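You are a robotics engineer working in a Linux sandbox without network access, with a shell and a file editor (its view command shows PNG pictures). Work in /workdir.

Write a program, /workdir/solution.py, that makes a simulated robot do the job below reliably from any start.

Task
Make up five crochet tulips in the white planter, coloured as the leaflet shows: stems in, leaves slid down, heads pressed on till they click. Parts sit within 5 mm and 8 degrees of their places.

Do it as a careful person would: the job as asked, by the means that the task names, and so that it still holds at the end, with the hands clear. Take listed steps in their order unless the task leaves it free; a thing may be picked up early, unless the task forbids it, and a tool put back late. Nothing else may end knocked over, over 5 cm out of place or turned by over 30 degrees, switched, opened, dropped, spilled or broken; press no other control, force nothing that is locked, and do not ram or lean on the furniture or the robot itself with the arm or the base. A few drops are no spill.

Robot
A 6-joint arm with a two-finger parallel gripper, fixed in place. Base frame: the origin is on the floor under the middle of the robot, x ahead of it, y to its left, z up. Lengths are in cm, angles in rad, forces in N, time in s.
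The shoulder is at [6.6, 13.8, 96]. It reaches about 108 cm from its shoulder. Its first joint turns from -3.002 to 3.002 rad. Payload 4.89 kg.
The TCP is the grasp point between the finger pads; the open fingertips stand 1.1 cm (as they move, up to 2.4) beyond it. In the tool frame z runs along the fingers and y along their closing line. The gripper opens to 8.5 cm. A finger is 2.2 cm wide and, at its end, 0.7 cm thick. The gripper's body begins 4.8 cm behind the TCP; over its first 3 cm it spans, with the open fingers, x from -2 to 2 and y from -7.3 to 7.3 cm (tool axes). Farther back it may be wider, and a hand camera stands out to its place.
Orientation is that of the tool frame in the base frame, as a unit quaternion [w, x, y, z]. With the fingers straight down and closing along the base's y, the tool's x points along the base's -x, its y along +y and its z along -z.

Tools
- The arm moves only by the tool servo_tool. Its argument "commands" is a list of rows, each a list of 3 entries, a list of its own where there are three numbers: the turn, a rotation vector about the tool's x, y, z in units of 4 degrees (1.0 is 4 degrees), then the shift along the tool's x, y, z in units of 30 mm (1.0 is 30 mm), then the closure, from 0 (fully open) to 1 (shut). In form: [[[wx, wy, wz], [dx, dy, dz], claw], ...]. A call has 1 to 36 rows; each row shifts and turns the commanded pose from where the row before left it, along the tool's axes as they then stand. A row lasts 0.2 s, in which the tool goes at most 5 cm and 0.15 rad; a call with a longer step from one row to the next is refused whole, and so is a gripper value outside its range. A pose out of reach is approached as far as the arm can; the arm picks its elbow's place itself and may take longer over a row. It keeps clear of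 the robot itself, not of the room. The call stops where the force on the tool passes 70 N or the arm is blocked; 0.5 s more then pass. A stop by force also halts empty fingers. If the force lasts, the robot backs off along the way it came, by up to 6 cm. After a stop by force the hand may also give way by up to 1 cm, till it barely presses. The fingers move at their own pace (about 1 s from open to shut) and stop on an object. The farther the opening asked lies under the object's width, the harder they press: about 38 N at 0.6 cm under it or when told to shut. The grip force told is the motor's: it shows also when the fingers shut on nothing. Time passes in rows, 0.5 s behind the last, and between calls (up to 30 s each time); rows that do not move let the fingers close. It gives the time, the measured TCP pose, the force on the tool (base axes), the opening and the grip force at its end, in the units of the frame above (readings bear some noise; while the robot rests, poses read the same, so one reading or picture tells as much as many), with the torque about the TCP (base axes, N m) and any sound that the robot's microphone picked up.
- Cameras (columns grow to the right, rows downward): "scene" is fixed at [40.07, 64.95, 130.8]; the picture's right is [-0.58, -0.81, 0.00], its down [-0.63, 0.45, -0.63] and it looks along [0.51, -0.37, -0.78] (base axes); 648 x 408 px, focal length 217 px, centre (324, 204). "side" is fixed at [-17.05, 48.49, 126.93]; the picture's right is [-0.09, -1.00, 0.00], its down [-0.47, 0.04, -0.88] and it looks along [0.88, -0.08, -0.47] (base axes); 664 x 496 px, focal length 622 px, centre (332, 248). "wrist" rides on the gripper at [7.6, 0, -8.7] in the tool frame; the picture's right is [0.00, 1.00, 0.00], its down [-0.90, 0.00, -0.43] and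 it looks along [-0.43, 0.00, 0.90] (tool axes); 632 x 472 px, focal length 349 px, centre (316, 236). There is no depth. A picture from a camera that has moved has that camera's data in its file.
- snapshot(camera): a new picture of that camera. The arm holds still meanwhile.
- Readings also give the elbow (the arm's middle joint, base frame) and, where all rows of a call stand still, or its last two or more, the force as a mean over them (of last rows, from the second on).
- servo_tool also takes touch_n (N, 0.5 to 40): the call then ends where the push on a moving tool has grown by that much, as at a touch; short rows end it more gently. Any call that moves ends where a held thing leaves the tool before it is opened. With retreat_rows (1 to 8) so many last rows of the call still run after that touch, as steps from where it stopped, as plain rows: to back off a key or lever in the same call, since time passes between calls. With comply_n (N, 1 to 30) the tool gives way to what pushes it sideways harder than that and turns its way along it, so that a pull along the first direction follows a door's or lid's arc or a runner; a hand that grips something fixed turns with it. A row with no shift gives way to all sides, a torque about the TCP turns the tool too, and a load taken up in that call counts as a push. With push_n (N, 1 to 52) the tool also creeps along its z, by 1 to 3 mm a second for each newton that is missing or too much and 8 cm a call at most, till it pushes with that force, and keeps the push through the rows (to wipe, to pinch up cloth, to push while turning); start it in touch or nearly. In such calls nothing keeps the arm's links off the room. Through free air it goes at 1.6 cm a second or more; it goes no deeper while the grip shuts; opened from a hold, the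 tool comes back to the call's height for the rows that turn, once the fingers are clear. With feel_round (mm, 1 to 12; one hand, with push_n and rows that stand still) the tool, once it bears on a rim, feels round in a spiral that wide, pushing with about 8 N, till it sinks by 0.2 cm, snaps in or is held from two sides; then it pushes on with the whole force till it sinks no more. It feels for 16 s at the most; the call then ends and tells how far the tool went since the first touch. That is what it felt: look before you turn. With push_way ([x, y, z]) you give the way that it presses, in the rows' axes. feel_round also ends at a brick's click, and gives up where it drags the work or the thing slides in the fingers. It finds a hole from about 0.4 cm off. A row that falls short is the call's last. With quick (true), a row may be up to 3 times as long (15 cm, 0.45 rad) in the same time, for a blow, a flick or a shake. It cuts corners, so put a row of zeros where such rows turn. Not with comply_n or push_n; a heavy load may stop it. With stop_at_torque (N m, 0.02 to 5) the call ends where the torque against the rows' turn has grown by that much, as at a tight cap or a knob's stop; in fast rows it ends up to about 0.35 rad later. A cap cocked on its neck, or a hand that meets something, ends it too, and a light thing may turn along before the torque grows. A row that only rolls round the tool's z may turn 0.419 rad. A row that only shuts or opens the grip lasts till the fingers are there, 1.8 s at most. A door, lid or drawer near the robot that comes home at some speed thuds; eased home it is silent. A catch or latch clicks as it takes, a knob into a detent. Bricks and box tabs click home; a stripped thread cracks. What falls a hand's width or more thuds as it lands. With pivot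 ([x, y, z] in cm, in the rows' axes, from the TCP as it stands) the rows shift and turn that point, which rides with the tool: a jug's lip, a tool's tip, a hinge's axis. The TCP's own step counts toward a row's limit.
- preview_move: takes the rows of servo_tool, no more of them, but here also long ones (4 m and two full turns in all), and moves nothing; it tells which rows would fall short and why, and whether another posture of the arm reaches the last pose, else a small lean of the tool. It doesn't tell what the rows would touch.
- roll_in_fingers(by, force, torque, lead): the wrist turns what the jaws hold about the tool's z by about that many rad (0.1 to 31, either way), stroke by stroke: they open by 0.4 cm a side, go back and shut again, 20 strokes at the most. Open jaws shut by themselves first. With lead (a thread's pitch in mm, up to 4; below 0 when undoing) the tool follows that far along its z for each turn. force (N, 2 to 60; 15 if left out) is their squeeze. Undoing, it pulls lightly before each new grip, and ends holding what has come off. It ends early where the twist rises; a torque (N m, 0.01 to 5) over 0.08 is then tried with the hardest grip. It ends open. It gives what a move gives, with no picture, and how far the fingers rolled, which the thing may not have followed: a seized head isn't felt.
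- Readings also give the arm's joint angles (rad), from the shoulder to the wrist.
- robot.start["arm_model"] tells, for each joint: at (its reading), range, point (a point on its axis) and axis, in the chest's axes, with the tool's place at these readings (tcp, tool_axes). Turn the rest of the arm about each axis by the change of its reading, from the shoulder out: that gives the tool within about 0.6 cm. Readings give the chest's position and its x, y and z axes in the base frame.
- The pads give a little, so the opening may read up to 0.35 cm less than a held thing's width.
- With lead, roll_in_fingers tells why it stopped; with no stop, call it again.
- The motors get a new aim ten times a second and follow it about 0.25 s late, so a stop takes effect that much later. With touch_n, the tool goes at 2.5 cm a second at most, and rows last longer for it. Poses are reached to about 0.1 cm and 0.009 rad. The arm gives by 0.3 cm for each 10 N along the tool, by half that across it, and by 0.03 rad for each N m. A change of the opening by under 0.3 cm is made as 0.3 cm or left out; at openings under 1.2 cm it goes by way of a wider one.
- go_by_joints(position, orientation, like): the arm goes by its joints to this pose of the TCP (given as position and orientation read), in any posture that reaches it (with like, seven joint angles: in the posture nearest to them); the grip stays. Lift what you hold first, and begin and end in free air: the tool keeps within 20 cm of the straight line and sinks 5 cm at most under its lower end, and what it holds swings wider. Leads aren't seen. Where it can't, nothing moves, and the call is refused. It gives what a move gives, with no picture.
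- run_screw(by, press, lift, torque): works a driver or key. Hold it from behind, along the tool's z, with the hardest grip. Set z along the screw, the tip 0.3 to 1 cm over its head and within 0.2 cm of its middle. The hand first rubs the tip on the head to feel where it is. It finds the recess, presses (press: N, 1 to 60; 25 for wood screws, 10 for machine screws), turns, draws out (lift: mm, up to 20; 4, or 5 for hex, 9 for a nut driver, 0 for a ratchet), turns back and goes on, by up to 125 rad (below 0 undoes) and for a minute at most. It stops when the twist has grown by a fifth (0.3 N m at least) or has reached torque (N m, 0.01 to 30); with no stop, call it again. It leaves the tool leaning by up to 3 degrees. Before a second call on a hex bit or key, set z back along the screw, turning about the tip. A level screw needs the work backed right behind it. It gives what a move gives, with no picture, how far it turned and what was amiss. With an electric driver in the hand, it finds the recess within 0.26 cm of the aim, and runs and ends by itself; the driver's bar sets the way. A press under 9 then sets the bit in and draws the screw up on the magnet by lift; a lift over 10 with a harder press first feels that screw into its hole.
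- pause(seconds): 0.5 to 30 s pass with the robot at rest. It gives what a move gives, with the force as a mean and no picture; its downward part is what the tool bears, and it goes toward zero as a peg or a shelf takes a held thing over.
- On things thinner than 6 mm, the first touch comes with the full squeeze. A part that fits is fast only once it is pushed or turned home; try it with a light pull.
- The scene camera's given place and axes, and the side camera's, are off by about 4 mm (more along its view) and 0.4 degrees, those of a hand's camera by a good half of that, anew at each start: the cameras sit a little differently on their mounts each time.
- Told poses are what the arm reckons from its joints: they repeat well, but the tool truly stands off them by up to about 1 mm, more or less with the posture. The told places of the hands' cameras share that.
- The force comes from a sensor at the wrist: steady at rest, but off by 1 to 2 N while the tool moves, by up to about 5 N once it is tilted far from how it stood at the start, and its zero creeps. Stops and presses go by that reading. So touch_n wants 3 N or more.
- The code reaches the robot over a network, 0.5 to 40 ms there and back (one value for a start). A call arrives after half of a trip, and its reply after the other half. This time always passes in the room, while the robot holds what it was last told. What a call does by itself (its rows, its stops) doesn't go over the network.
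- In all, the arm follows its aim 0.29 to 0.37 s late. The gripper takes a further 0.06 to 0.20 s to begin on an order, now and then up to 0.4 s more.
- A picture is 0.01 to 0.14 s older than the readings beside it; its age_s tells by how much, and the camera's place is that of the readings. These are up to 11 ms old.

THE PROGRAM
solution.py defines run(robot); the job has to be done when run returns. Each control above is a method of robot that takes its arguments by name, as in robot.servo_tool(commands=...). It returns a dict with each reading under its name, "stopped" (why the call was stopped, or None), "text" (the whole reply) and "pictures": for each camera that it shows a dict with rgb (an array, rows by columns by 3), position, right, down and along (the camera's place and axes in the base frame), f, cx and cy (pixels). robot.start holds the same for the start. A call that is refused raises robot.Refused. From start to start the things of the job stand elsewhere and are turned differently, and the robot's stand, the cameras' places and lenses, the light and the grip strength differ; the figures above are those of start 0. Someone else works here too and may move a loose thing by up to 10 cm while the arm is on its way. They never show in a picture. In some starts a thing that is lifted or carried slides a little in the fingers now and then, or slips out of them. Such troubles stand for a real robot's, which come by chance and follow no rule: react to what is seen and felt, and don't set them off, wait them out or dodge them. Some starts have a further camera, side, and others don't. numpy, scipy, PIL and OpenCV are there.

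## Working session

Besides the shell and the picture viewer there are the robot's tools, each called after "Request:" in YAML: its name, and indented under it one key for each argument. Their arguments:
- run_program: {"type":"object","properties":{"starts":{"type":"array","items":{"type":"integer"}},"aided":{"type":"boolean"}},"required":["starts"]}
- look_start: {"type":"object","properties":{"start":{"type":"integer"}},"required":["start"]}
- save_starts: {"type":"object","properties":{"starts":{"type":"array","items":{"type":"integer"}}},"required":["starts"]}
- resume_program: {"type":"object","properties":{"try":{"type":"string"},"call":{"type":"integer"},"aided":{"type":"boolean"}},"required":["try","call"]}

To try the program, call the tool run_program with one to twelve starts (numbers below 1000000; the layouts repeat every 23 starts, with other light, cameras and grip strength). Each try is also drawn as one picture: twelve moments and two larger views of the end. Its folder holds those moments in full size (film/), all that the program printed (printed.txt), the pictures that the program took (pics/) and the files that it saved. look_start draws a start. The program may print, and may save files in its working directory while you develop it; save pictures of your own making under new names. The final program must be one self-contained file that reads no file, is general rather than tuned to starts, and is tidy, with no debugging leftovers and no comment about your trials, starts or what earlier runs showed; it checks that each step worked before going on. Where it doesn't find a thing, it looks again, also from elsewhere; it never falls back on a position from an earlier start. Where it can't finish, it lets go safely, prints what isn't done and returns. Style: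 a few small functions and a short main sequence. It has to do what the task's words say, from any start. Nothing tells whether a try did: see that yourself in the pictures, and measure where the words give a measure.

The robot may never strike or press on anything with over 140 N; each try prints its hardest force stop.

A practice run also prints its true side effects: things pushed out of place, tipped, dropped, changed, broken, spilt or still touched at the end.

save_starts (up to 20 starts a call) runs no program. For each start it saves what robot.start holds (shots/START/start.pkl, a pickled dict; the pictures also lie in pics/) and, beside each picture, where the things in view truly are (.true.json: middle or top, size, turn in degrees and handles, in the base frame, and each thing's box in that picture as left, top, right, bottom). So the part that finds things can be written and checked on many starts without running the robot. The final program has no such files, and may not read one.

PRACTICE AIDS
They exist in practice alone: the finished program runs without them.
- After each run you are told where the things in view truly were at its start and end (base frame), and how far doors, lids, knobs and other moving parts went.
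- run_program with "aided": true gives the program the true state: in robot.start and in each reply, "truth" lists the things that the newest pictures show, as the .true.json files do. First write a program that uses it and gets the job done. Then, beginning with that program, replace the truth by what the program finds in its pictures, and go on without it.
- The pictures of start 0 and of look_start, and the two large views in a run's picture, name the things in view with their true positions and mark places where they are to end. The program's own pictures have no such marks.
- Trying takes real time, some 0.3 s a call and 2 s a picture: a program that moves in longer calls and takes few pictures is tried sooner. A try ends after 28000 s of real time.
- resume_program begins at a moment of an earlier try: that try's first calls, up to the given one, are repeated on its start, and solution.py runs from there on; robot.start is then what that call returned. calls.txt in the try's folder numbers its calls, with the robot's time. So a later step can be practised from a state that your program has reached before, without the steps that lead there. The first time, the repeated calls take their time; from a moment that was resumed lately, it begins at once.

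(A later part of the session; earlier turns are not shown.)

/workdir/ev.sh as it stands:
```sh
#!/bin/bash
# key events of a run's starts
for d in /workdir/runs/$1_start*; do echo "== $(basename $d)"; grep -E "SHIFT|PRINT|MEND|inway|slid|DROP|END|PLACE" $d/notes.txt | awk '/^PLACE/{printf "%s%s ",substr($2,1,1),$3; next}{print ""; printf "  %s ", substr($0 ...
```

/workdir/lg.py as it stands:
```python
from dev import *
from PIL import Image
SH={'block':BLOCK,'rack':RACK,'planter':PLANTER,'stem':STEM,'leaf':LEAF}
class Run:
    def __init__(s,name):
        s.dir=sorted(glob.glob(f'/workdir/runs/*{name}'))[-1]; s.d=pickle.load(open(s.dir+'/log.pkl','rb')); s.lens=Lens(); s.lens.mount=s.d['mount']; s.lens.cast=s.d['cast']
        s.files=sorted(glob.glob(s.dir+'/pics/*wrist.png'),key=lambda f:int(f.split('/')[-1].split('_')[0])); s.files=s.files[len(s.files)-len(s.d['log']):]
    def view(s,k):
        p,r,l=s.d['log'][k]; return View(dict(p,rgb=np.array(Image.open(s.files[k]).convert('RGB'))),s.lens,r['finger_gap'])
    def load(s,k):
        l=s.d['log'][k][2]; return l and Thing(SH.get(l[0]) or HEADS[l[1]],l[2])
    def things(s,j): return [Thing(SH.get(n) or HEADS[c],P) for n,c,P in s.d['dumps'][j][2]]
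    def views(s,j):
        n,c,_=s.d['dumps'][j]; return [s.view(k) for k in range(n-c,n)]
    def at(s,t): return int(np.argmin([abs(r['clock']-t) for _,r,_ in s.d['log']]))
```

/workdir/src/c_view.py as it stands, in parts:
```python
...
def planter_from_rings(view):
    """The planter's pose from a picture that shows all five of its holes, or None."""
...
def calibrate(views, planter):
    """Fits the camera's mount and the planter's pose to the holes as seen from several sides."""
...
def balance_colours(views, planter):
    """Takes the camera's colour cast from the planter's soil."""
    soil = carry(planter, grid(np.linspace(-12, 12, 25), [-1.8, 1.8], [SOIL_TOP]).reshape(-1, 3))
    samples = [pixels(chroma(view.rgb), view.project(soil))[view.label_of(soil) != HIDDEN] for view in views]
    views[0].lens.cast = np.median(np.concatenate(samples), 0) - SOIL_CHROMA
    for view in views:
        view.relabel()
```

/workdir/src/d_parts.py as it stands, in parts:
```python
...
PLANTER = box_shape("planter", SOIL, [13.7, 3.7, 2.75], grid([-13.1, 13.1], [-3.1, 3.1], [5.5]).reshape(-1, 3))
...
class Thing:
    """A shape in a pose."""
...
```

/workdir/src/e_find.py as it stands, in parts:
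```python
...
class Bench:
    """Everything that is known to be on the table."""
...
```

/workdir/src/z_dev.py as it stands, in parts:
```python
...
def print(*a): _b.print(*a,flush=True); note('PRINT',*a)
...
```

Request:
run_program:
  starts: [440,441,442,455,456,457,458,459,460,461,462,465]

```text
start 440: the program ran to its end; ended at 833 s after 431 calls; force stops 0; side effects: none; picture: runs/039_start440/film.png
truly, at the start (base frame, cm): white planter middle [58.9, -62.8, 76.7], turned -90.0 degrees; tulip stem middle [57.6, -35.6, 81.5], turned 174.0 degrees; leaf pair middle [44.9, -62.7, 79.5], turned 13.0 degrees; tulip stem middle [57.0, -40.8, 81.5], turned 174.0 degrees; leaf pair middle [45.5, -72.5, 79.5], turned -143.0 degrees; tulip stem middle [62.8, -36.2, 81.5], turned 174.0 degrees; leaf pair middle [58.9, -82.8, 78.1], turned 98.0 degrees; tulip stem middle [62.2, -41.4, 81.5], turned 174.0 degrees; leaf pair middle [46.7, -80.6, 79.5], turned 76.0 degrees; tulip stem middle [67.6, -39.3, 81.5], turned 174.0 degrees; leaf pair middle [50.8, -86.7, 78.1], turned -164.0 degrees; pink tulip head middle [47.2, -36.5, 77.1], turned -90.0 degrees; yellow tulip head middle [47.2, -27.8, 75.8], turned 59.0 degrees; red tulip head middle [52.7, -27.9, 75.8], turned 94.0 degrees; yellow tulip head middle [67.8, -57.3, 75.8], turned 125.0 degrees; pink tulip head middle [42.4, -49.6, 75.8], turned 135.0 degrees
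truly, at the end (base frame, cm): white planter middle [58.9, -62.8, 76.7], turned -90.0 degrees; tulip stem middle [59.0, -57.6, 82.7], turned 165.0 degrees; leaf pair middle [58.9, -68.0, 83.3], turned -2.0 degrees; tulip stem middle [58.9, -52.4, 82.7], turned -165.0 degrees; leaf pair middle [58.9, -73.2, 83.3], turned 180.0 degrees; tulip stem middle [58.9, -62.8, 82.7], turned -164.0 degrees; leaf pair middle [58.8, -52.4, 83.3], turned 2.0 degrees; tulip stem middle [59.0, -73.2, 82.7], turned 134.0 degrees; leaf pair middle [58.8, -62.8, 83.3], turned 0.0 degrees; tulip stem middle [58.9, -68.0, 82.7], turned -139.0 degrees; leaf pair middle [59.0, -57.7, 83.3], turned 180.0 degrees; pink tulip head middle [59.0, -73.2, 91.1], turned -174.0 degrees; yellow tulip head middle [58.9, -68.0, 91.1], turned -169.0 degrees; red tulip head middle [58.9, -62.8, 91.1], turned -143.0 degrees; yellow tulip head middle [59.0, -57.6, 91.1], turned 147.0 degrees; pink tulip head middle [58.8, -52.3, 91.1], turned 96.0 degrees

start 441: the program ran to its end; ended at 1194 s after 612 calls; force stops 0; side effects: none; picture: runs/039_start441/film.png
truly, at the start (base frame, cm): white planter middle [74.0, 39.2, 76.7], turned -42.0 degrees; tulip stem middle [55.0, 55.4, 81.5], turned -139.0 degrees; leaf pair middle [70.9, 28.5, 79.5], turned 19.0 degrees; tulip stem middle [58.4, 51.5, 81.5], turned -139.0 degrees; leaf pair middle [88.5, 27.6, 78.1], turned 59.0 degrees; tulip stem middle [58.9, 58.8, 81.5], turned -139.0 degrees; leaf pair middle [85.3, 12.9, 78.1], turned -135.0 degrees; tulip stem middle [62.3, 54.9, 81.5], turned -139.0 degrees; leaf pair middle [81.2, 15.3, 79.5], turned -139.0 degrees; tulip stem middle [64.5, 60.3, 81.5], turned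 -139.0 degrees; leaf pair middle [81.1, 4.3, 78.1], turned -85.0 degrees; pink tulip head middle [51.3, 37.1, 75.8], turned 139.0 degrees; yellow tulip head middle [75.9, 48.8, 75.8], turned -55.0 degrees; red tulip head middle [39.2, 53.7, 75.8], turned -159.0 degrees; yellow tulip head middle [48.0, 50.4, 77.1], turned -154.0 degrees; pink tulip head middle [52.1, 63.8, 75.8], turned -33.0 degrees
truly, at the end (base frame, cm): white planter middle [71.8, 37.1, 76.7], turned -42.0 degrees; tulip stem middle [68.0, 40.6, 82.7], turned -149.0 degrees; leaf pair middle [75.7, 33.7, 83.3], turned -132.0 degrees; tulip stem middle [79.4, 30.1, 82.7], turned -161.0 degrees; leaf pair middle [67.9, 40.6, 83.3], turned 46.0 degrees; tulip stem middle [75.6, 33.6, 82.7], turned -146.0 degrees; leaf pair middle [64.0, 44.1, 83.3], turned -132.0 degrees; tulip stem middle [71.7, 37.2, 82.7], turned -147.0 degrees; leaf pair middle [79.4, 30.1, 83.3], turned -130.0 degrees; tulip stem middle [64.0, 44.2, 82.7], turned 161.0 degrees; leaf pair middle [71.7, 37.2, 83.3], turned -133.0 degrees; pink tulip head middle [79.4, 30.1, 91.1], turned -87.0 degrees; yellow tulip head middle [75.6, 33.6, 91.1], turned -52.0 degrees; red tulip head middle [71.7, 37.2, 91.1], turned -130.0 degrees; yellow tulip head middle [68.0, 40.6, 91.1], turned 147.0 degrees; pink tulip head middle [64.0, 44.2, 91.1], turned -160.0 degrees
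Looking again: the stem has not stayed where it was put
Looking again: the part has shifted in the fingers
Looking again: the fingers missed the stem

start 442: the program ran to its end; ended at 855 s after 448 calls; force stops 0; side effects: none; picture: runs/039_start442/film.png
truly, at the start (base frame, cm): white planter middle [63.9, -70.2, 76.7], turned -66.0 degrees; tulip stem middle [59.4, -46.5, 81.5], turned -176.0 degrees; leaf pair middle [47.6, -75.0, 79.5], turned -8.0 degrees; tulip stem middle [59.8, -51.6, 81.5], turned -176.0 degrees; leaf pair middle [40.3, -78.5, 76.0], turned 171.0 degrees; tulip stem middle [64.6, -46.1, 81.5], turned -176.0 degrees; leaf pair middle [47.0, -88.2, 79.5], turned -9.0 degrees; tulip stem middle [65.0, -51.3, 81.5], turned -176.0 degrees; leaf pair middle [42.1, -97.0, 79.5], turned -28.0 degrees; tulip stem middle [70.0, -48.3, 81.5], turned -176.0 degrees; leaf pair middle [58.2, -91.9, 78.1], turned 120.0 degrees; pink tulip head middle [57.1, -35.1, 75.8], turned -171.0 degrees; yellow tulip head middle [48.3, -32.8, 75.8], turned 126.0 degrees; red tulip head middle [43.1, -33.8, 75.8], turned 17.0 degrees; yellow tulip head middle [42.9, -51.1, 75.8], turned -134.0 degrees; pink tulip head middle [42.8, -59.5, 75.8], turned -34.0 degrees
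truly, at the end (base frame, cm): white planter middle [63.9, -70.2, 76.7], turned -66.0 degrees; tulip stem middle [59.8, -60.7, 82.7], turned 159.0 degrees; leaf pair middle [68.1, -79.7, 83.3], turned 24.0 degrees; tulip stem middle [68.1, -79.7, 82.7], turned 62.0 degrees; leaf pair middle [61.9, -65.4, 83.3], turned -156.0 degrees; tulip stem middle [61.8, -65.4, 82.7], turned -132.0 degrees; leaf pair middle [66.0, -74.9, 83.3], turned 23.0 degrees; tulip stem middle [66.0, -75.0, 82.7], turned 136.0 degrees; leaf pair middle [64.0, -70.1, 83.3], turned 23.0 degrees; tulip stem middle [64.0, -70.1, 82.7], turned 158.0 degrees; leaf pair middle [59.8, -60.6, 83.3], turned 23.0 degrees; pink tulip head middle [59.8, -60.7, 91.1], turned 145.0 degrees; yellow tulip head middle [66.0, -75.0, 91.1], turned 47.0 degrees; red tulip head middle [64.1, -70.1, 91.1], turned 147.0 degrees; yellow tulip head middle [61.8, -65.4, 91.1], turned 148.0 degrees; pink tulip head middle [68.1, -79.7, 91.1], turned 110.0 degrees
Looking again: the head has not stayed where it was put

start 455: the program ran to its end; ended at 856 s after 429 calls; force stops 0; side effects: none; picture: runs/039_start455/film.png
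truly, at the start (base frame, cm): white planter middle [64.5, -60.5, 76.7], turned -90.0 degrees; tulip stem middle [61.4, -36.3, 81.5], turned 178.0 degrees; leaf pair middle [44.5, -63.3, 78.1], turned 65.0 degrees; tulip stem middle [61.2, -41.5, 81.5], turned 178.0 degrees; leaf pair middle [63.0, -80.7, 78.1], turned -162.0 degrees; tulip stem middle [66.6, -36.5, 81.5], turned 178.0 degrees; leaf pair middle [59.9, -77.8, 76.1], turned 81.0 degrees; tulip stem middle [66.4, -41.7, 81.5], turned 178.0 degrees; leaf pair middle [70.6, -59.7, 78.1], turned 90.0 degrees; tulip stem middle [71.7, -39.3, 81.5], turned 178.0 degrees; leaf pair middle [48.1, -80.7, 78.1], turned 30.0 degrees; pink tulip head middle [63.6, -26.9, 75.8], turned 165.0 degrees; yellow tulip head middle [52.5, -54.6, 77.8], turned -180.0 degrees; red tulip head middle [56.8, -41.6, 75.8], turned 10.0 degrees; yellow tulip head middle [54.5, -28.2, 75.8], turned 109.0 degrees; pink tulip head middle [46.5, -49.2, 75.8], turned 59.0 degrees
truly, at the end (base frame, cm): white planter middle [64.5, -60.5, 76.7], turned -90.0 degrees; tulip stem middle [64.5, -65.7, 82.7], turned 106.0 degrees; leaf pair middle [64.5, -70.9, 83.3], turned 0.0 degrees; tulip stem middle [64.5, -60.5, 82.7], turned -159.0 degrees; leaf pair middle [64.5, -65.7, 83.3], turned 180.0 degrees; tulip stem middle [64.6, -55.3, 82.7], turned 176.0 degrees; leaf pair middle [64.6, -50.0, 83.3], turned 0.0 degrees; tulip stem middle [64.5, -50.1, 82.7], turned -164.0 degrees; leaf pair middle [64.5, -55.2, 83.3], turned 179.0 degrees; tulip stem middle [64.5, -70.9, 82.7], turned 94.0 degrees; leaf pair middle [64.5, -60.4, 83.3], turned 0.0 degrees; pink tulip head middle [64.5, -50.1, 91.1], turned 140.0 degrees;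 yellow tulip head middle [64.5, -65.7, 91.1], turned -9.0 degrees; red tulip head middle [64.5, -60.5, 91.1], turned 69.0 degrees; yellow tulip head middle [64.6, -55.3, 91.1], turned 133.0 degrees; pink tulip head middle [64.5, -70.9, 91.1], turned 102.0 degrees

start 456: the program ran to its end; ended at 798 s after 449 calls; force stops 0; side effects: none; picture: runs/039_start456/film.png
truly, at the start (base frame, cm): white planter middle [54.5, -64.2, 76.7], turned -90.0 degrees; tulip stem middle [55.0, -41.0, 81.5], turned 180.0 degrees; leaf pair middle [42.5, -67.4, 79.5], turned 0.0 degrees; tulip stem middle [55.0, -46.2, 81.5], turned 180.0 degrees; leaf pair middle [37.6, -74.1, 78.1], turned 95.0 degrees; tulip stem middle [60.2, -41.1, 81.5], turned 180.0 degrees; leaf pair middle [52.0, -84.1, 78.1], turned -149.0 degrees; tulip stem middle [60.2, -46.3, 81.5], turned 180.0 degrees; leaf pair middle [42.5, -83.0, 79.5], turned 0.0 degrees; tulip stem middle [65.4, -43.7, 81.5], turned 180.0 degrees; leaf pair middle [41.5, -91.6, 78.1], turned -9.0 degrees; pink tulip head middle [48.7, -60.5, 75.8], turned 10.0 degrees; yellow tulip head middle [36.5, -49.8, 75.8], turned 26.0 degrees; red tulip head middle [52.6, -34.0, 75.8], turned 89.0 degrees; yellow tulip head middle [44.4, -33.2, 75.8], turned 58.0 degrees; pink tulip head middle [65.7, -55.5, 75.8], turned 137.0 degrees
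truly, at the end (base frame, cm): white planter middle [54.5, -64.2, 76.7], turned -90.0 degrees; tulip stem middle [54.6, -58.9, 82.7], turned 179.0 degrees; leaf pair middle [54.7, -53.8, 83.3], turned -2.0 degrees; tulip stem middle [54.6, -53.7, 82.7], turned -143.0 degrees; leaf pair middle [54.5, -58.9, 83.3], turned -179.0 degrees; tulip stem middle [54.5, -69.3, 82.7], turned -173.0 degrees; leaf pair middle [54.4, -64.1, 83.3], turned 179.0 degrees; tulip stem middle [54.5, -64.1, 82.7], turned -157.0 degrees; leaf pair middle [54.5, -69.3, 83.3], turned -2.0 degrees; tulip stem middle [54.4, -74.4, 82.7], turned 148.0 degrees; leaf pair middle [54.5, -74.5, 83.3], turned -2.0 degrees; pink tulip head middle [54.3, -74.2, 91.1], turned -102.0 degrees; yellow tulip head middle [54.6, -58.9, 91.1], turned 141.0 degrees; red tulip head middle [54.5, -64.1, 91.1], turned 137.0 degrees; yellow tulip head middle [54.5, -69.3, 91.1], turned -151.0 degrees; pink tulip head middle [54.6, -53.7, 91.1], turned 127.0 degrees

start 457: the program ran to its end; ended at 921 s after 501 calls; force stops 0; side effects: none; picture: runs/039_start457/film.png
truly, at the start (base frame, cm): white planter middle [69.3, -60.3, 76.7], turned -88.0 degrees; tulip stem middle [64.5, -35.2, 81.5], turned 176.0 degrees; leaf pair middle [61.0, -65.8, 78.1], turned -88.0 degrees; tulip stem middle [64.1, -40.4, 81.5], turned 176.0 degrees; leaf pair middle [50.7, -70.1, 78.1], turned -90.0 degrees; tulip stem middle [69.6, -35.6, 81.5], turned 176.0 degrees; leaf pair middle [70.2, -81.1, 78.1], turned 133.0 degrees; tulip stem middle [69.2, -40.8, 81.5], turned 176.0 degrees; leaf pair middle [59.1, -75.8, 79.5], turned 15.0 degrees; tulip stem middle [74.6, -38.6, 81.5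], turned 176.0 degrees; leaf pair middle [55.0, -87.5, 78.1], turned -120.0 degrees; pink tulip head middle [68.1, -26.0, 75.8], turned 124.0 degrees; yellow tulip head middle [51.4, -30.2, 75.8], turned -93.0 degrees; red tulip head middle [52.3, -54.5, 75.8], turned -153.0 degrees; yellow tulip head middle [63.4, -56.4, 75.7], turned 4.0 degrees; pink tulip head middle [79.9, -54.2, 75.8], turned -160.0 degrees
truly, at the end (base frame, cm): white planter middle [69.3, -60.3, 76.7], turned -88.0 degrees; tulip stem middle [69.3, -60.3, 82.7], turned 93.0 degrees; leaf pair middle [69.2, -55.1, 83.3], turned 1.0 degrees; tulip stem middle [69.4, -65.4, 82.7], turned 128.0 degrees; leaf pair middle [69.3, -60.3, 83.3], turned 0.0 degrees; tulip stem middle [69.1, -55.1, 82.7], turned 167.0 degrees; leaf pair middle [69.5, -65.4, 83.3], turned -180.0 degrees; tulip stem middle [69.1, -49.8, 82.7], turned -164.0 degrees; leaf pair middle [69.5, -70.7, 83.3], turned 1.0 degrees; tulip stem middle [69.6, -70.7, 82.7], turned -64.0 degrees; leaf pair middle [69.1, -49.9, 83.3], turned 0.0 degrees; pink tulip head middle [69.1, -49.8, 91.1], turned 133.0 degrees; yellow tulip head middle [69.4, -65.4, 91.1], turned -151.0 degrees; red tulip head middle [69.3, -60.3, 91.1], turned 111.0 degrees; yellow tulip head middle [69.1, -55.1, 91.1], turned 71.0 degrees; pink tulip head middle [69.6, -70.7, 91.1], turned 90.0 degrees

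start 458: the program ran to its end; ended at 938 s after 468 calls; force stops 0; side effects: none; picture: runs/039_start458/film.png
truly, at the start (base frame, cm): white planter middle [22.8, -71.3, 76.7], turned -134.0 degrees; tulip stem middle [39.0, -54.3, 81.5], turned 144.0 degrees; leaf pair middle [35.3, -73.6, 78.1], turned 31.0 degrees; tulip stem middle [35.9, -58.5, 81.5], turned 144.0 degrees; leaf pair middle [23.4, -84.6, 78.1], turned -134.0 degrees; tulip stem middle [43.2, -57.4, 81.5], turned 144.0 degrees; leaf pair middle [7.8, -85.9, 78.1], turned 44.0 degrees; tulip stem middle [40.1, -61.6, 81.5], turned 144.0 degrees; leaf pair middle [-0.3, -74.4, 78.1], turned -6.0 degrees; tulip stem middle [45.9, -62.5, 81.5], turned 144.0 degrees; leaf pair middle [-8.5, -80.8, 78.1], turned 73.0 degrees; pink tulip head middle [14.9, -58.9, 75.8], turned -175.0 degrees; yellow tulip head middle [32.5, -81.6, 75.8], turned -83.0 degrees; red tulip head middle [47.1, -49.1, 75.8], turned -116.0 degrees; yellow tulip head middle [43.0, -44.0, 75.8], turned 94.0 degrees; pink tulip head middle [27.5, -43.7, 75.8], turned -77.0 degrees
truly, at the end (base frame, cm): white planter middle [22.8, -71.3, 76.7], turned -134.0 degrees; tulip stem middle [26.5, -67.5, 82.7], turned -30.0 degrees; leaf pair middle [30.1, -63.7, 83.3], turned 138.0 degrees; tulip stem middle [30.1, -63.8, 82.7], turned 59.0 degrees; leaf pair middle [19.2, -74.9, 83.3], turned 138.0 degrees; tulip stem middle [19.2, -74.9, 82.7], turned 10.0 degrees; leaf pair middle [22.8, -71.3, 83.3], turned -46.0 degrees; tulip stem middle [22.8, -71.2, 82.7], turned 160.0 degrees; leaf pair middle [15.5, -78.7, 83.3], turned 137.0 degrees; tulip stem middle [15.6, -78.6, 82.7],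 turned 113.0 degrees; leaf pair middle [26.5, -67.4, 83.3], turned 135.0 degrees; pink tulip head middle [30.1, -63.7, 91.1], turned -1.0 degrees; yellow tulip head middle [26.5, -67.5, 91.1], turned 83.0 degrees; red tulip head middle [22.8, -71.2, 91.1], turned 106.0 degrees; yellow tulip head middle [19.2, -74.9, 91.1], turned -162.0 degrees; pink tulip head middle [15.6, -78.6, 91.1], turned -8.0 degrees

start 459: the program ran to its end; ended at 908 s after 467 calls; force stops 0; side effects: none; picture: runs/039_start459/film.png
truly, at the start (base frame, cm): white planter middle [69.5, -60.5, 76.7], turned -90.0 degrees; tulip stem middle [65.8, -35.9, 81.5], turned -180.0 degrees; leaf pair middle [59.9, -87.3, 78.1], turned 171.0 degrees; tulip stem middle [65.8, -41.1, 81.5], turned -180.0 degrees; leaf pair middle [63.2, -58.1, 78.1], turned -88.0 degrees; tulip stem middle [71.0, -35.9, 81.5], turned -180.0 degrees; leaf pair middle [69.2, -83.6, 78.1], turned -162.0 degrees; tulip stem middle [71.0, -41.1, 81.5], turned 180.0 degrees; leaf pair middle [50.4, -77.4, 75.2], turned -82.0 degrees; tulip stem middle [76.2, -38.5, 81.5], turned -180.0 degrees; leaf pair middle [57.5, -83.2, 79.5], turned 0.0 degrees; pink tulip head middle [66.0, -25.8, 75.8], turned 22.0 degrees; yellow tulip head middle [50.7, -51.9, 75.8], turned 130.0 degrees; red tulip head middle [76.2, -29.3, 75.8], turned 124.0 degrees; yellow tulip head middle [77.2, -57.0, 75.8], turned -80.0 degrees; pink tulip head middle [78.8, -49.1, 75.8], turned 11.0 degrees
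truly, at the end (base frame, cm): white planter middle [69.4, -60.5, 76.7], turned -90.0 degrees; tulip stem middle [69.4, -70.9, 82.7], turned 107.0 degrees; leaf pair middle [69.4, -65.6, 83.3], turned 179.0 degrees; tulip stem middle [69.6, -50.1, 82.7], turned -156.0 degrees; leaf pair middle [69.4, -55.4, 83.3], turned -1.0 degrees; tulip stem middle [69.3, -55.3, 82.7], turned -167.0 degrees; leaf pair middle [69.5, -60.5, 83.3], turned 179.0 degrees; tulip stem middle [69.4, -65.7, 82.7], turned 119.0 degrees; leaf pair middle [69.5, -50.1, 83.3], turned 0.0 degrees; tulip stem middle [69.5, -60.5, 82.7], turned 97.0 degrees; leaf pair middle [69.4, -70.8, 83.3], turned -1.0 degrees; pink tulip head middle [69.4, -70.9, 91.1], turned 78.0 degrees; yellow tulip head middle [69.0, -55.2, 91.1], turned -4.0 degrees; red tulip head middle [69.5, -60.5, 91.1], turned 154.0 degrees; yellow tulip head middle [69.4, -65.7, 91.1], turned -110.0 degrees; pink tulip head middle [69.6, -50.1, 91.1], turned 114.0 degrees
Looking again: the head has not stayed where it was put

start 460: the program ran to its end; ended at 1003 s after 569 calls; force stops 0; side effects: none; picture: runs/039_start460/film.png
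truly, at the start (base frame, cm): white planter middle [67.2, 45.3, 76.7], turned -45.0 degrees; tulip stem middle [47.3, 61.4, 81.5], turned -135.0 degrees; leaf pair middle [72.3, 49.5, 78.1], turned -50.0 degrees; tulip stem middle [51.0, 57.7, 81.5], turned -135.0 degrees; leaf pair middle [60.0, 32.1, 79.5], turned -178.0 degrees; tulip stem middle [51.0, 65.1, 81.5], turned -135.0 degrees; leaf pair middle [80.9, 33.8, 78.1], turned -128.0 degrees; tulip stem middle [54.7, 61.4, 81.5], turned -135.0 degrees; leaf pair middle [83.4, 26.9, 78.1], turned -31.0 degrees; tulip stem middle [56.6, 66.9, 81.5], turned -135.0 degrees; leaf pair middle [80.8, 21.7, 78.1], turned 131.0 degrees; pink tulip head middle [36.7, 60.5, 75.8], turned 78.0 degrees; yellow tulip head middle [55.9, 48.1, 75.8], turned 13.0 degrees; red tulip head middle [45.3, 68.7, 75.8], turned 129.0 degrees; yellow tulip head middle [37.8, 49.9, 75.8], turned -100.0 degrees; pink tulip head middle [43.6, 43.1, 75.8], turned 62.0 degrees
truly, at the end (base frame, cm): white planter middle [67.2, 45.3, 76.7], turned -45.0 degrees; tulip stem middle [63.5, 48.9, 82.7], turned -150.0 degrees; leaf pair middle [59.8, 52.6, 83.3], turned -138.0 degrees; tulip stem middle [59.7, 52.7, 82.7], turned -120.0 degrees; leaf pair middle [74.5, 38.0, 83.3], turned -134.0 degrees; tulip stem middle [67.2, 45.3, 82.7], turned -150.0 degrees; leaf pair middle [63.5, 49.0, 83.3], turned -134.0 degrees; tulip stem middle [70.8, 41.6, 82.7], turned -146.0 degrees; leaf pair middle [70.8, 41.6, 83.3], turned -136.0 degrees; tulip stem middle [74.5, 37.9, 82.7], turned -166.0 degrees; leaf pair middle [67.2, 45.2, 83.3], turned 44.0 degrees; pink tulip head middle [74.4, 38.0, 91.1], turned -76.0 degrees; yellow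 tulip head middle [70.8, 41.6, 91.1], turned 173.0 degrees; red tulip head middle [67.2, 45.3, 91.1], turned -131.0 degrees; yellow tulip head middle [63.5, 48.9, 91.1], turned 144.0 degrees; pink tulip head middle [59.5, 52.8, 91.1], turned -108.0 degrees
Looking again: the part has slipped out of the fingers

start 461: the program ran to its end; ended at 868 s after 455 calls; force stops 0; side effects: none; picture: runs/039_start461/film.png
truly, at the start (base frame, cm): white planter middle [69.5, -60.5, 76.7], turned -90.0 degrees; tulip stem middle [65.6, -32.8, 81.5], turned 177.0 degrees; leaf pair middle [55.4, -62.2, 79.5], turned 2.0 degrees; tulip stem middle [65.2, -38.0, 81.5], turned 177.0 degrees; leaf pair middle [61.8, -71.0, 76.1], turned -51.0 degrees; tulip stem middle [70.7, -33.2, 81.5], turned 177.0 degrees; leaf pair middle [57.8, -84.2, 79.5], turned -74.0 degrees; tulip stem middle [70.4, -38.3, 81.5], turned 177.0 degrees; leaf pair middle [51.0, -83.3, 78.1], turned 140.0 degrees; tulip stem middle [75.8, -36.1, 81.5], turned 177.0 degrees; leaf pair middle [67.3, -83.4, 78.1], turned 56.0 degrees; pink tulip head middle [53.3, -26.8, 75.8], turned 163.0 degrees; yellow tulip head middle [62.6, -25.2, 75.8], turned 115.0 degrees; red tulip head middle [77.3, -58.1, 75.8], turned 7.0 degrees; yellow tulip head middle [56.6, -47.2, 77.2], turned 154.0 degrees; pink tulip head middle [51.4, -35.5, 75.8], turned 126.0 degrees
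truly, at the end (base frame, cm): white planter middle [69.5, -60.5, 76.7], turned -90.0 degrees; tulip stem middle [69.5, -50.1, 82.7], turned -160.0 degrees; leaf pair middle [69.5, -65.7, 83.3], turned -1.0 degrees; tulip stem middle [69.6, -70.9, 82.7], turned 140.0 degrees; leaf pair middle [69.5, -50.1, 83.3], turned 0.0 degrees; tulip stem middle [69.6, -55.4, 82.7], turned -170.0 degrees; leaf pair middle [69.5, -55.4, 83.3], turned -179.0 degrees; tulip stem middle [69.6, -60.5, 82.7], turned 137.0 degrees; leaf pair middle [69.5, -60.5, 83.3], turned 180.0 degrees; tulip stem middle [69.5, -65.7, 82.7], turned 81.0 degrees; leaf pair middle [69.6, -70.8, 83.3], turned 0.0 degrees; pink tulip head middle [69.6, -70.9, 91.1], turned -155.0 degrees; yellow tulip head middle [69.5, -65.7, 91.1], turned -149.0 degrees; red tulip head middle [69.6, -60.5, 91.1], turned 141.0 degrees; yellow tulip head middle [69.5, -55.4, 91.1], turned 129.0 degrees; pink tulip head middle [69.4, -50.1, 91.1], turned 127.0 degrees

start 462: the program ran to its end; ended at 840 s after 430 calls; force stops 0; side effects: none; picture: runs/039_start462/film.png
truly, at the start (base frame, cm): white planter middle [49.5, -70.5, 76.7], turned -90.0 degrees; tulip stem middle [48.6, -46.2, 81.5], turned 178.0 degrees; leaf pair middle [34.6, -97.8, 78.1], turned 72.0 degrees; tulip stem middle [48.5, -51.4, 81.5], turned 178.0 degrees; leaf pair middle [57.5, -67.7, 78.1], turned 71.0 degrees; tulip stem middle [53.8, -46.3, 81.5], turned 178.0 degrees; leaf pair middle [37.4, -84.8, 79.5], turned 3.0 degrees; tulip stem middle [53.7, -51.5, 81.5], turned 178.0 degrees; leaf pair middle [41.8, -75.5, 78.1], turned 107.0 degrees; tulip stem middle [59.0, -49.1, 81.5], turned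 178.0 degrees; leaf pair middle [51.7, -88.0, 78.1], turned -1.0 degrees; pink tulip head middle [31.1, -48.0, 75.8], turned 138.0 degrees; yellow tulip head middle [38.3, -61.9, 77.2], turned 11.0 degrees; red tulip head middle [34.7, -37.4, 75.8], turned -153.0 degrees; yellow tulip head middle [31.8, -56.6, 75.9], turned 178.0 degrees; pink tulip head middle [43.3, -39.8, 75.8], turned -21.0 degrees
truly, at the end (base frame, cm): white planter middle [49.5, -70.5, 76.7], turned -90.0 degrees; tulip stem middle [49.6, -65.3, 82.7], turned 104.0 degrees; leaf pair middle [49.5, -70.5, 83.3], turned 1.0 degrees; tulip stem middle [49.5, -60.1, 82.7], turned -140.0 degrees; leaf pair middle [49.6, -60.2, 83.3], turned -179.0 degrees; tulip stem middle [49.5, -70.5, 82.7], turned 142.0 degrees; leaf pair middle [49.6, -75.7, 83.3], turned 0.0 degrees; tulip stem middle [49.5, -80.9, 82.7], turned 105.0 degrees; leaf pair middle [49.5, -65.3, 83.3], turned -179.0 degrees; tulip stem middle [49.5, -75.8, 82.7], turned 131.0 degrees; leaf pair middle [49.5, -80.9, 83.3], turned 2.0 degrees; pink tulip head middle [49.5, -60.1, 91.1], turned 124.0 degrees; yellow tulip head middle [49.5, -75.8, 91.1], turned 98.0 degrees; red tulip head middle [49.5, -70.5, 91.1], turned 134.0 degrees; yellow tulip head middle [49.6, -65.3, 91.1], turned 133.0 degrees; pink tulip head middle [49.5, -80.9, 91.1], turned 85.0 degrees

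start 465: the program did not end by itself; ended at 67 s after 29 calls; force stops 0; side effects: none; picture: runs/039_start465/film.png
truly, at the start (base frame, cm): white planter middle [63.9, -70.2, 76.7], turned -66.0 degrees; tulip stem middle [59.4, -46.5, 81.5], turned -176.0 degrees; leaf pair middle [47.6, -75.0, 79.5], turned -8.0 degrees; tulip stem middle [59.8, -51.6, 81.5], turned -176.0 degrees; leaf pair middle [40.3, -78.5, 76.0], turned 171.0 degrees; tulip stem middle [64.6, -46.1, 81.5], turned -176.0 degrees; leaf pair middle [47.0, -88.2, 79.5], turned -9.0 degrees; tulip stem middle [65.0, -51.3, 81.5], turned -176.0 degrees; leaf pair middle [42.1, -97.0, 79.5], turned -28.0 degrees; tulip stem middle [70.0, -48.3, 81.5], turned -176.0 degrees; leaf pair middle [58.2, -91.9, 78.1], turned 120.0 degrees; pink tulip head middle [57.1, -35.1, 75.8], turned -171.0 degrees; yellow tulip head middle [48.3, -32.8, 75.8], turned 126.0 degrees; red tulip head middle [43.1, -33.8, 75.8], turned 17.0 degrees; yellow tulip head middle [42.9, -51.1, 75.8], turned -134.0 degrees; pink tulip head middle [42.8, -59.5, 75.8], turned -34.0 degrees
truly, at the end (base frame, cm): white planter middle [63.9, -70.2, 76.7], turned -66.0 degrees; tulip stem middle [59.4, -46.5, 81.5], turned -176.0 degrees; leaf pair middle [47.6, -75.0, 79.5], turned -8.0 degrees; tulip stem middle [59.8, -51.6, 81.5], turned -176.0 degrees; leaf pair middle [40.3, -78.5, 76.0], turned 171.0 degrees; tulip stem middle [64.6, -46.1, 81.5], turned -176.0 degrees; leaf pair middle [47.0, -88.2, 79.5], turned -9.0 degrees; tulip stem middle [65.0, -51.3, 81.5], turned -176.0 degrees; leaf pair middle [42.1, -97.0, 79.5], turned -28.0 degrees; tulip stem middle [70.0,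 -48.3, 81.5], turned -176.0 degrees; leaf pair middle [58.2, -91.9, 78.1], turned 120.0 degrees; pink tulip head middle [57.1, -35.1, 75.8], turned -171.0 degrees; yellow tulip head middle [48.3, -32.8, 75.8], turned 126.0 degrees; red tulip head middle [43.1, -33.8, 75.8], turned 17.0 degrees; yellow tulip head middle [42.9, -51.1, 75.8], turned -134.0 degrees; pink tulip head middle [42.8, -59.5, 75.8], turned -34.0 degrees
```

```bash
cd /workdir; cat runs/039_start465/printed.txt; tail -5 runs/039_start465/calls.txt; cat runs/039_start465/notes.txt | cut -c1-200; ls runs/039_start465; ./ev.sh 039 | cut -c1-200 | grep -v "^  END"
```

```text
25 52.7 s servo_tool
26 52.7 s snapshot
27 60.6 s servo_tool
28 66.8 s servo_tool
29 66.8 s snapshot
calls.txt
film
film.png
log.pkl
pics
printed.txt
solution.py
== 039_start440
s4 s3 s2 s1 s0 l4 l3 l2 l1 l0 h2 h3 
  SHIFT head [ 67.8  -57.18  75.72] to [ 61.56 -26.51  77.24] 2.14 5 plain 0 0.0 h1 h4 
  SHIFT head [ 42.34 -49.65  75.75] to [ 61.92 -26.42  77.19] 2.45 3 plain 0 0.0 h0 
== 039_start441

  SHIFT head [75.78 48.75 75.81] to [53.92 73.42 77.21] 1.94 142 rough 0 0.0 s4 
   the stem has not stayed where it was put s4 s3 s2 s1 
  SHIFT stem [84.68 36.79 75.49] to [46.94 58.55 76.54] 8.99 45 plain 0 0.0 
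    slid [-3.26  0.   -0.22] [ -0.11 179.77   0.08] 0.79 
   the part has shifted in the fingers s0 
   the fingers missed the stem s0 l4 l3 l2 l1 l0 h2 h3 h1 
  MEND head 1 12 0.7747605110768029 t 1044.6 h4 h0 
== 039_start442
s4 s3 s2 s1 s0 l4 l3 l2 l1 l0 h2 h1 
  SHIFT head [ 48.36 -32.69  75.94] to [ 77.49 -37.52  77.22] 2.47 5 plain 0 0.0 h3 
   the head has not stayed where it was put h4 h0 
== 039_start455

  SHIFT head [ 56.67 -41.53  75.96] to [ 81.61 -31.85  77.27] 2.32 134 rough 0 0.0 s4 s3 s2 s1 s0 
  SHIFT leaf [ 57.17 -77.98  75.32] to [ 72.42 -24.71  77.53] 5.31 10 pinch 0 0.4 l4 l3 l2 l1 l0 h2 h3 h1 h4 h0 
== 039_start456

  SHIFT head [ 48.59 -60.51  75.72] to [ 62.16 -30.8   77.2 ] 2.37 137 rough 0 0.0 s4 s3 s2 s1 s0 l4 l3 l2 l1 l0 h2 h3 h1 h4 
  SHIFT head [ 65.59 -55.38  75.7 ] to [ 54.86 -30.1   77.22] 1.82 5 plain 0 0.0 h0 
== 039_start457

  SHIFT head [ 63.49 -56.34  75.83] to [ 80.81 -27.19  77.28] 2.28 79 rough 0 0.0 
  SHIFT head [ 79.9  -54.22  75.89] to [ 89.1  -20.69  77.23] 1.4 3 plain 0 0.0 
  SHIFT leaf [ 70.28 -81.14  75.41] to [ 71.91 -24.06  81.18] 3.01 58 plain 0 0.0 s4 s3 s2 s1 s0 l4 l3 l2 l1 l0 h2 h3 h1 h4 h0 
== 039_start458
s4 s3 s2 s1 s0 l4 l3 l2 l1 l0 h2 h3 
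  SHIFT head [ 32.32 -81.47  75.97] to [ 31.77 -78.03  77.36] 2.49 29 plain 0 0.0 h1 h4 h0 
== 039_start459

  SHIFT head [ 77.12 -57.05  75.93] to [ 84.19 -22.96  77.34] 1.97 136 rough 0 0.0 
   the head has not stayed where it was put 
  SHIFT leaf [ 69.13 -83.63  75.47] to [ 88.34 -29.03  80.65] 3.76 125 rough 0 0.0 s4 s3 s2 s1 s0 l4 l3 l2 l1 l0 h2 h3 h1 h4 
  SHIFT head [ 78.81 -49.1   75.88] to [ 66.12 -26.58  77.34] 3.0 5 plain 0 0.0 h0 
== 039_start460

  SHIFT head [55.86 48.23 75.81] to [48.3  78.08 77.23] 2.26 142 rough 0 0.0 s4 s3 s2 s1 s0 l4 l3 l2 l1 l0 h2 h3 h1 h4 
   the part has slipped out of the fingers h4 
  SHIFT head [62.1  39.93 75.9 ] to [42.37 70.71 77.17] 2.13 3 plain 0 0.0 h0 
== 039_start461

  SHIFT head [ 77.31 -58.14  75.77] to [ 82.97 -25.42  77.23] 1.26 5 plain 0 0.0 
  SHIFT leaf [ 67.25 -83.46  75.37] to [ 72.1  -22.51  81.08] 1.22 3 plain 0 0.0 s4 s3 s2 s1 s0 
  SHIFT leaf [ 59.68 -69.36  75.27] to [ 88.14 -15.61  77.77] 7.08 0 pinch 0 0.4 l4 l3 l2 l1 l0 h2 h3 h1 h4 h0 
== 039_start462

  SHIFT leaf [ 51.8  -87.98  75.23] to [ 52.11 -37.67  79.98] 1.86 66 plain 0 0.0 s4 s3 s2 s1 s0 l4 l3 l2 l1 l0 h2 h3 h1 h4 h0 
== 039_start465
cat: runs/039_start465/notes.txt: No such file or directory
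grep: /workdir/runs/039_start465/notes.txt: No such file or directory
```

```bash
cd /workdir && cat > t32.py <<'E'
from lg import *
import resource,cProfile,pstats
R=Run(sys.argv[1]); n=len(R.d['log']) if not R.d['dumps'] else R.d['dumps'][0][0]; R.lens.mount=np.eye(4); R.lens.cast=np.zeros(2); print(n)
V=[R.view(k) for k in range(n)]
k=next(k for k in range(n) if planter_from_rings(V[k]) is not None); b=Bench(Thing(PLANTER,planter_from_rings(V[k]))); V=V[k+1:]
t=time.process_time(); b.planter.pose=calibrate(V,b.planter.pose); balance_colours(V,b.planter.pose); print('cal',time.process_time()-t,resource.getrusage(0).ru_maxrss/1e3)
p=cProfile.Profile(); p.runcall(b.study,V); print(len(b.things),time.process_time()-t,resource.getrusage(0).ru_maxrss/1e3,'MB')
pstats.Stats(p).sort_stats('cumtime').print_stats(12)
E
OMP_NUM_THREADS=1 timeout 500 python t32.py 039_start465 | cut -c1-150; free -m; cat /sys/fs/cgroup/memory.max /sys/fs/cgroup/memory.events 2>/dev/null; ps aux --sort=-rss | head -5 | cut -c1-200; grep -c . v/rnd1.txt; ls -la --time-style=full-iso runs/039_start465 runs/039_start462 | cut -c30-
```

```text
13
cal 0.40854651600000014 132.22
19 13.228793365 544.528 MB
         5271374 function calls (5271364 primitive calls) in 13.131 seconds

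   Ordered by: cumulative time
   List reduced from 341 to 12 due to restriction <12>

   ncalls  tottime  percall  cumtime  percall filename:lineno(function)
        1    0.002    0.002   13.131   13.131 <string>:265(study)
        2    0.001    0.000   13.034    6.517 <string>:250(seek)
       19    0.001    0.000    8.006    0.421 <string>:209(confirm)
       55    0.000    0.000    7.688    0.140 <string>:212(<genexpr>)
       36    0.001    0.000    7.688    0.214 <string>:192(locate)
    12100    0.415    0.000    7.377    0.001 <string>:140(compare)
      113    0.222    0.002    7.211    0.064 <string>:170(fit)
    12100    1.035    0.000    2.876    0.000 <string>:98(outline)
     9192    0.937    0.000    2.470    0.000 <string>:123(edge_offsets)
      133    0.442    0.003    2.340    0.018 <string>:48(guesses)
        1    0.456    0.456    2.200    2.200 <string>:13(__init__)
   220327    1.690    0.000    1.690    0.000 {method 'reduce' of 'numpy.ufunc' objects}


               total        used        free      shared  buff/cache   available
Mem:            3984         382        3104          13         742        3602
Swap:              0           0           0
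USER       PID %CPU %MEM    VSZ   RSS TTY      STAT START   TIME COMMAND
root         1  0.4  0.3  66468 14044 ?        S<Ll Dec30   5:03 /process_api --firecracker-init --addr 0.0.0.0:2024 --max-ws-buffer-size 32768 --block-local-connections --log-vsock-port 5002 --contro
agent    12379  0.0  0.1   7112  4224 ?        R    03:33   0:00 ps aux --sort=-rss
agent      449  0.0  0.0   6024  3536 ?        Ss   Dec30   0:00 bash /dev/fd/3
160


 4096 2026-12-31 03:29:00.827764458 +0000 .
 4096 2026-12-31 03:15:12.775729533 +0000 ..
 9571 1970-01-01 00:00:00.000000000 +0000 calls.txt
 4096 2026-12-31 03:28:59.771764414 +0000 film
79055 1970-01-01 00:00:00.000000000 +0000 film.png
85271 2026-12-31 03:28:17.887762647 +0000 log.pkl
 8145 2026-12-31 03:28:47.175763883 +0000 notes.txt
12288 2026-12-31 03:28:17.847332693 +0000 pics
    0 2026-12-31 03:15:12.343729514 +0000 printed.txt
98484 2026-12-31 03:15:11.993418997 +0000 solution.py



 4096 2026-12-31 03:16:46.583733489 +0000 .
 4096 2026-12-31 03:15:12.775729533 +0000 ..
  570 1970-01-01 00:00:00.000000000 +0000 calls.txt
 4096 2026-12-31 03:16:46.223733474 +0000 film
20728 1970-01-01 00:00:00.000000000 +0000 film.png
12273 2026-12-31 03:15:24.750739102 +0000 log.pkl
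 4096 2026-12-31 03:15:24.703190418 +0000 pics
    0 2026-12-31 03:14:49.125343311 +0000 printed.txt
98484 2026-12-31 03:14:48.803121780 +0000 solution.py
```

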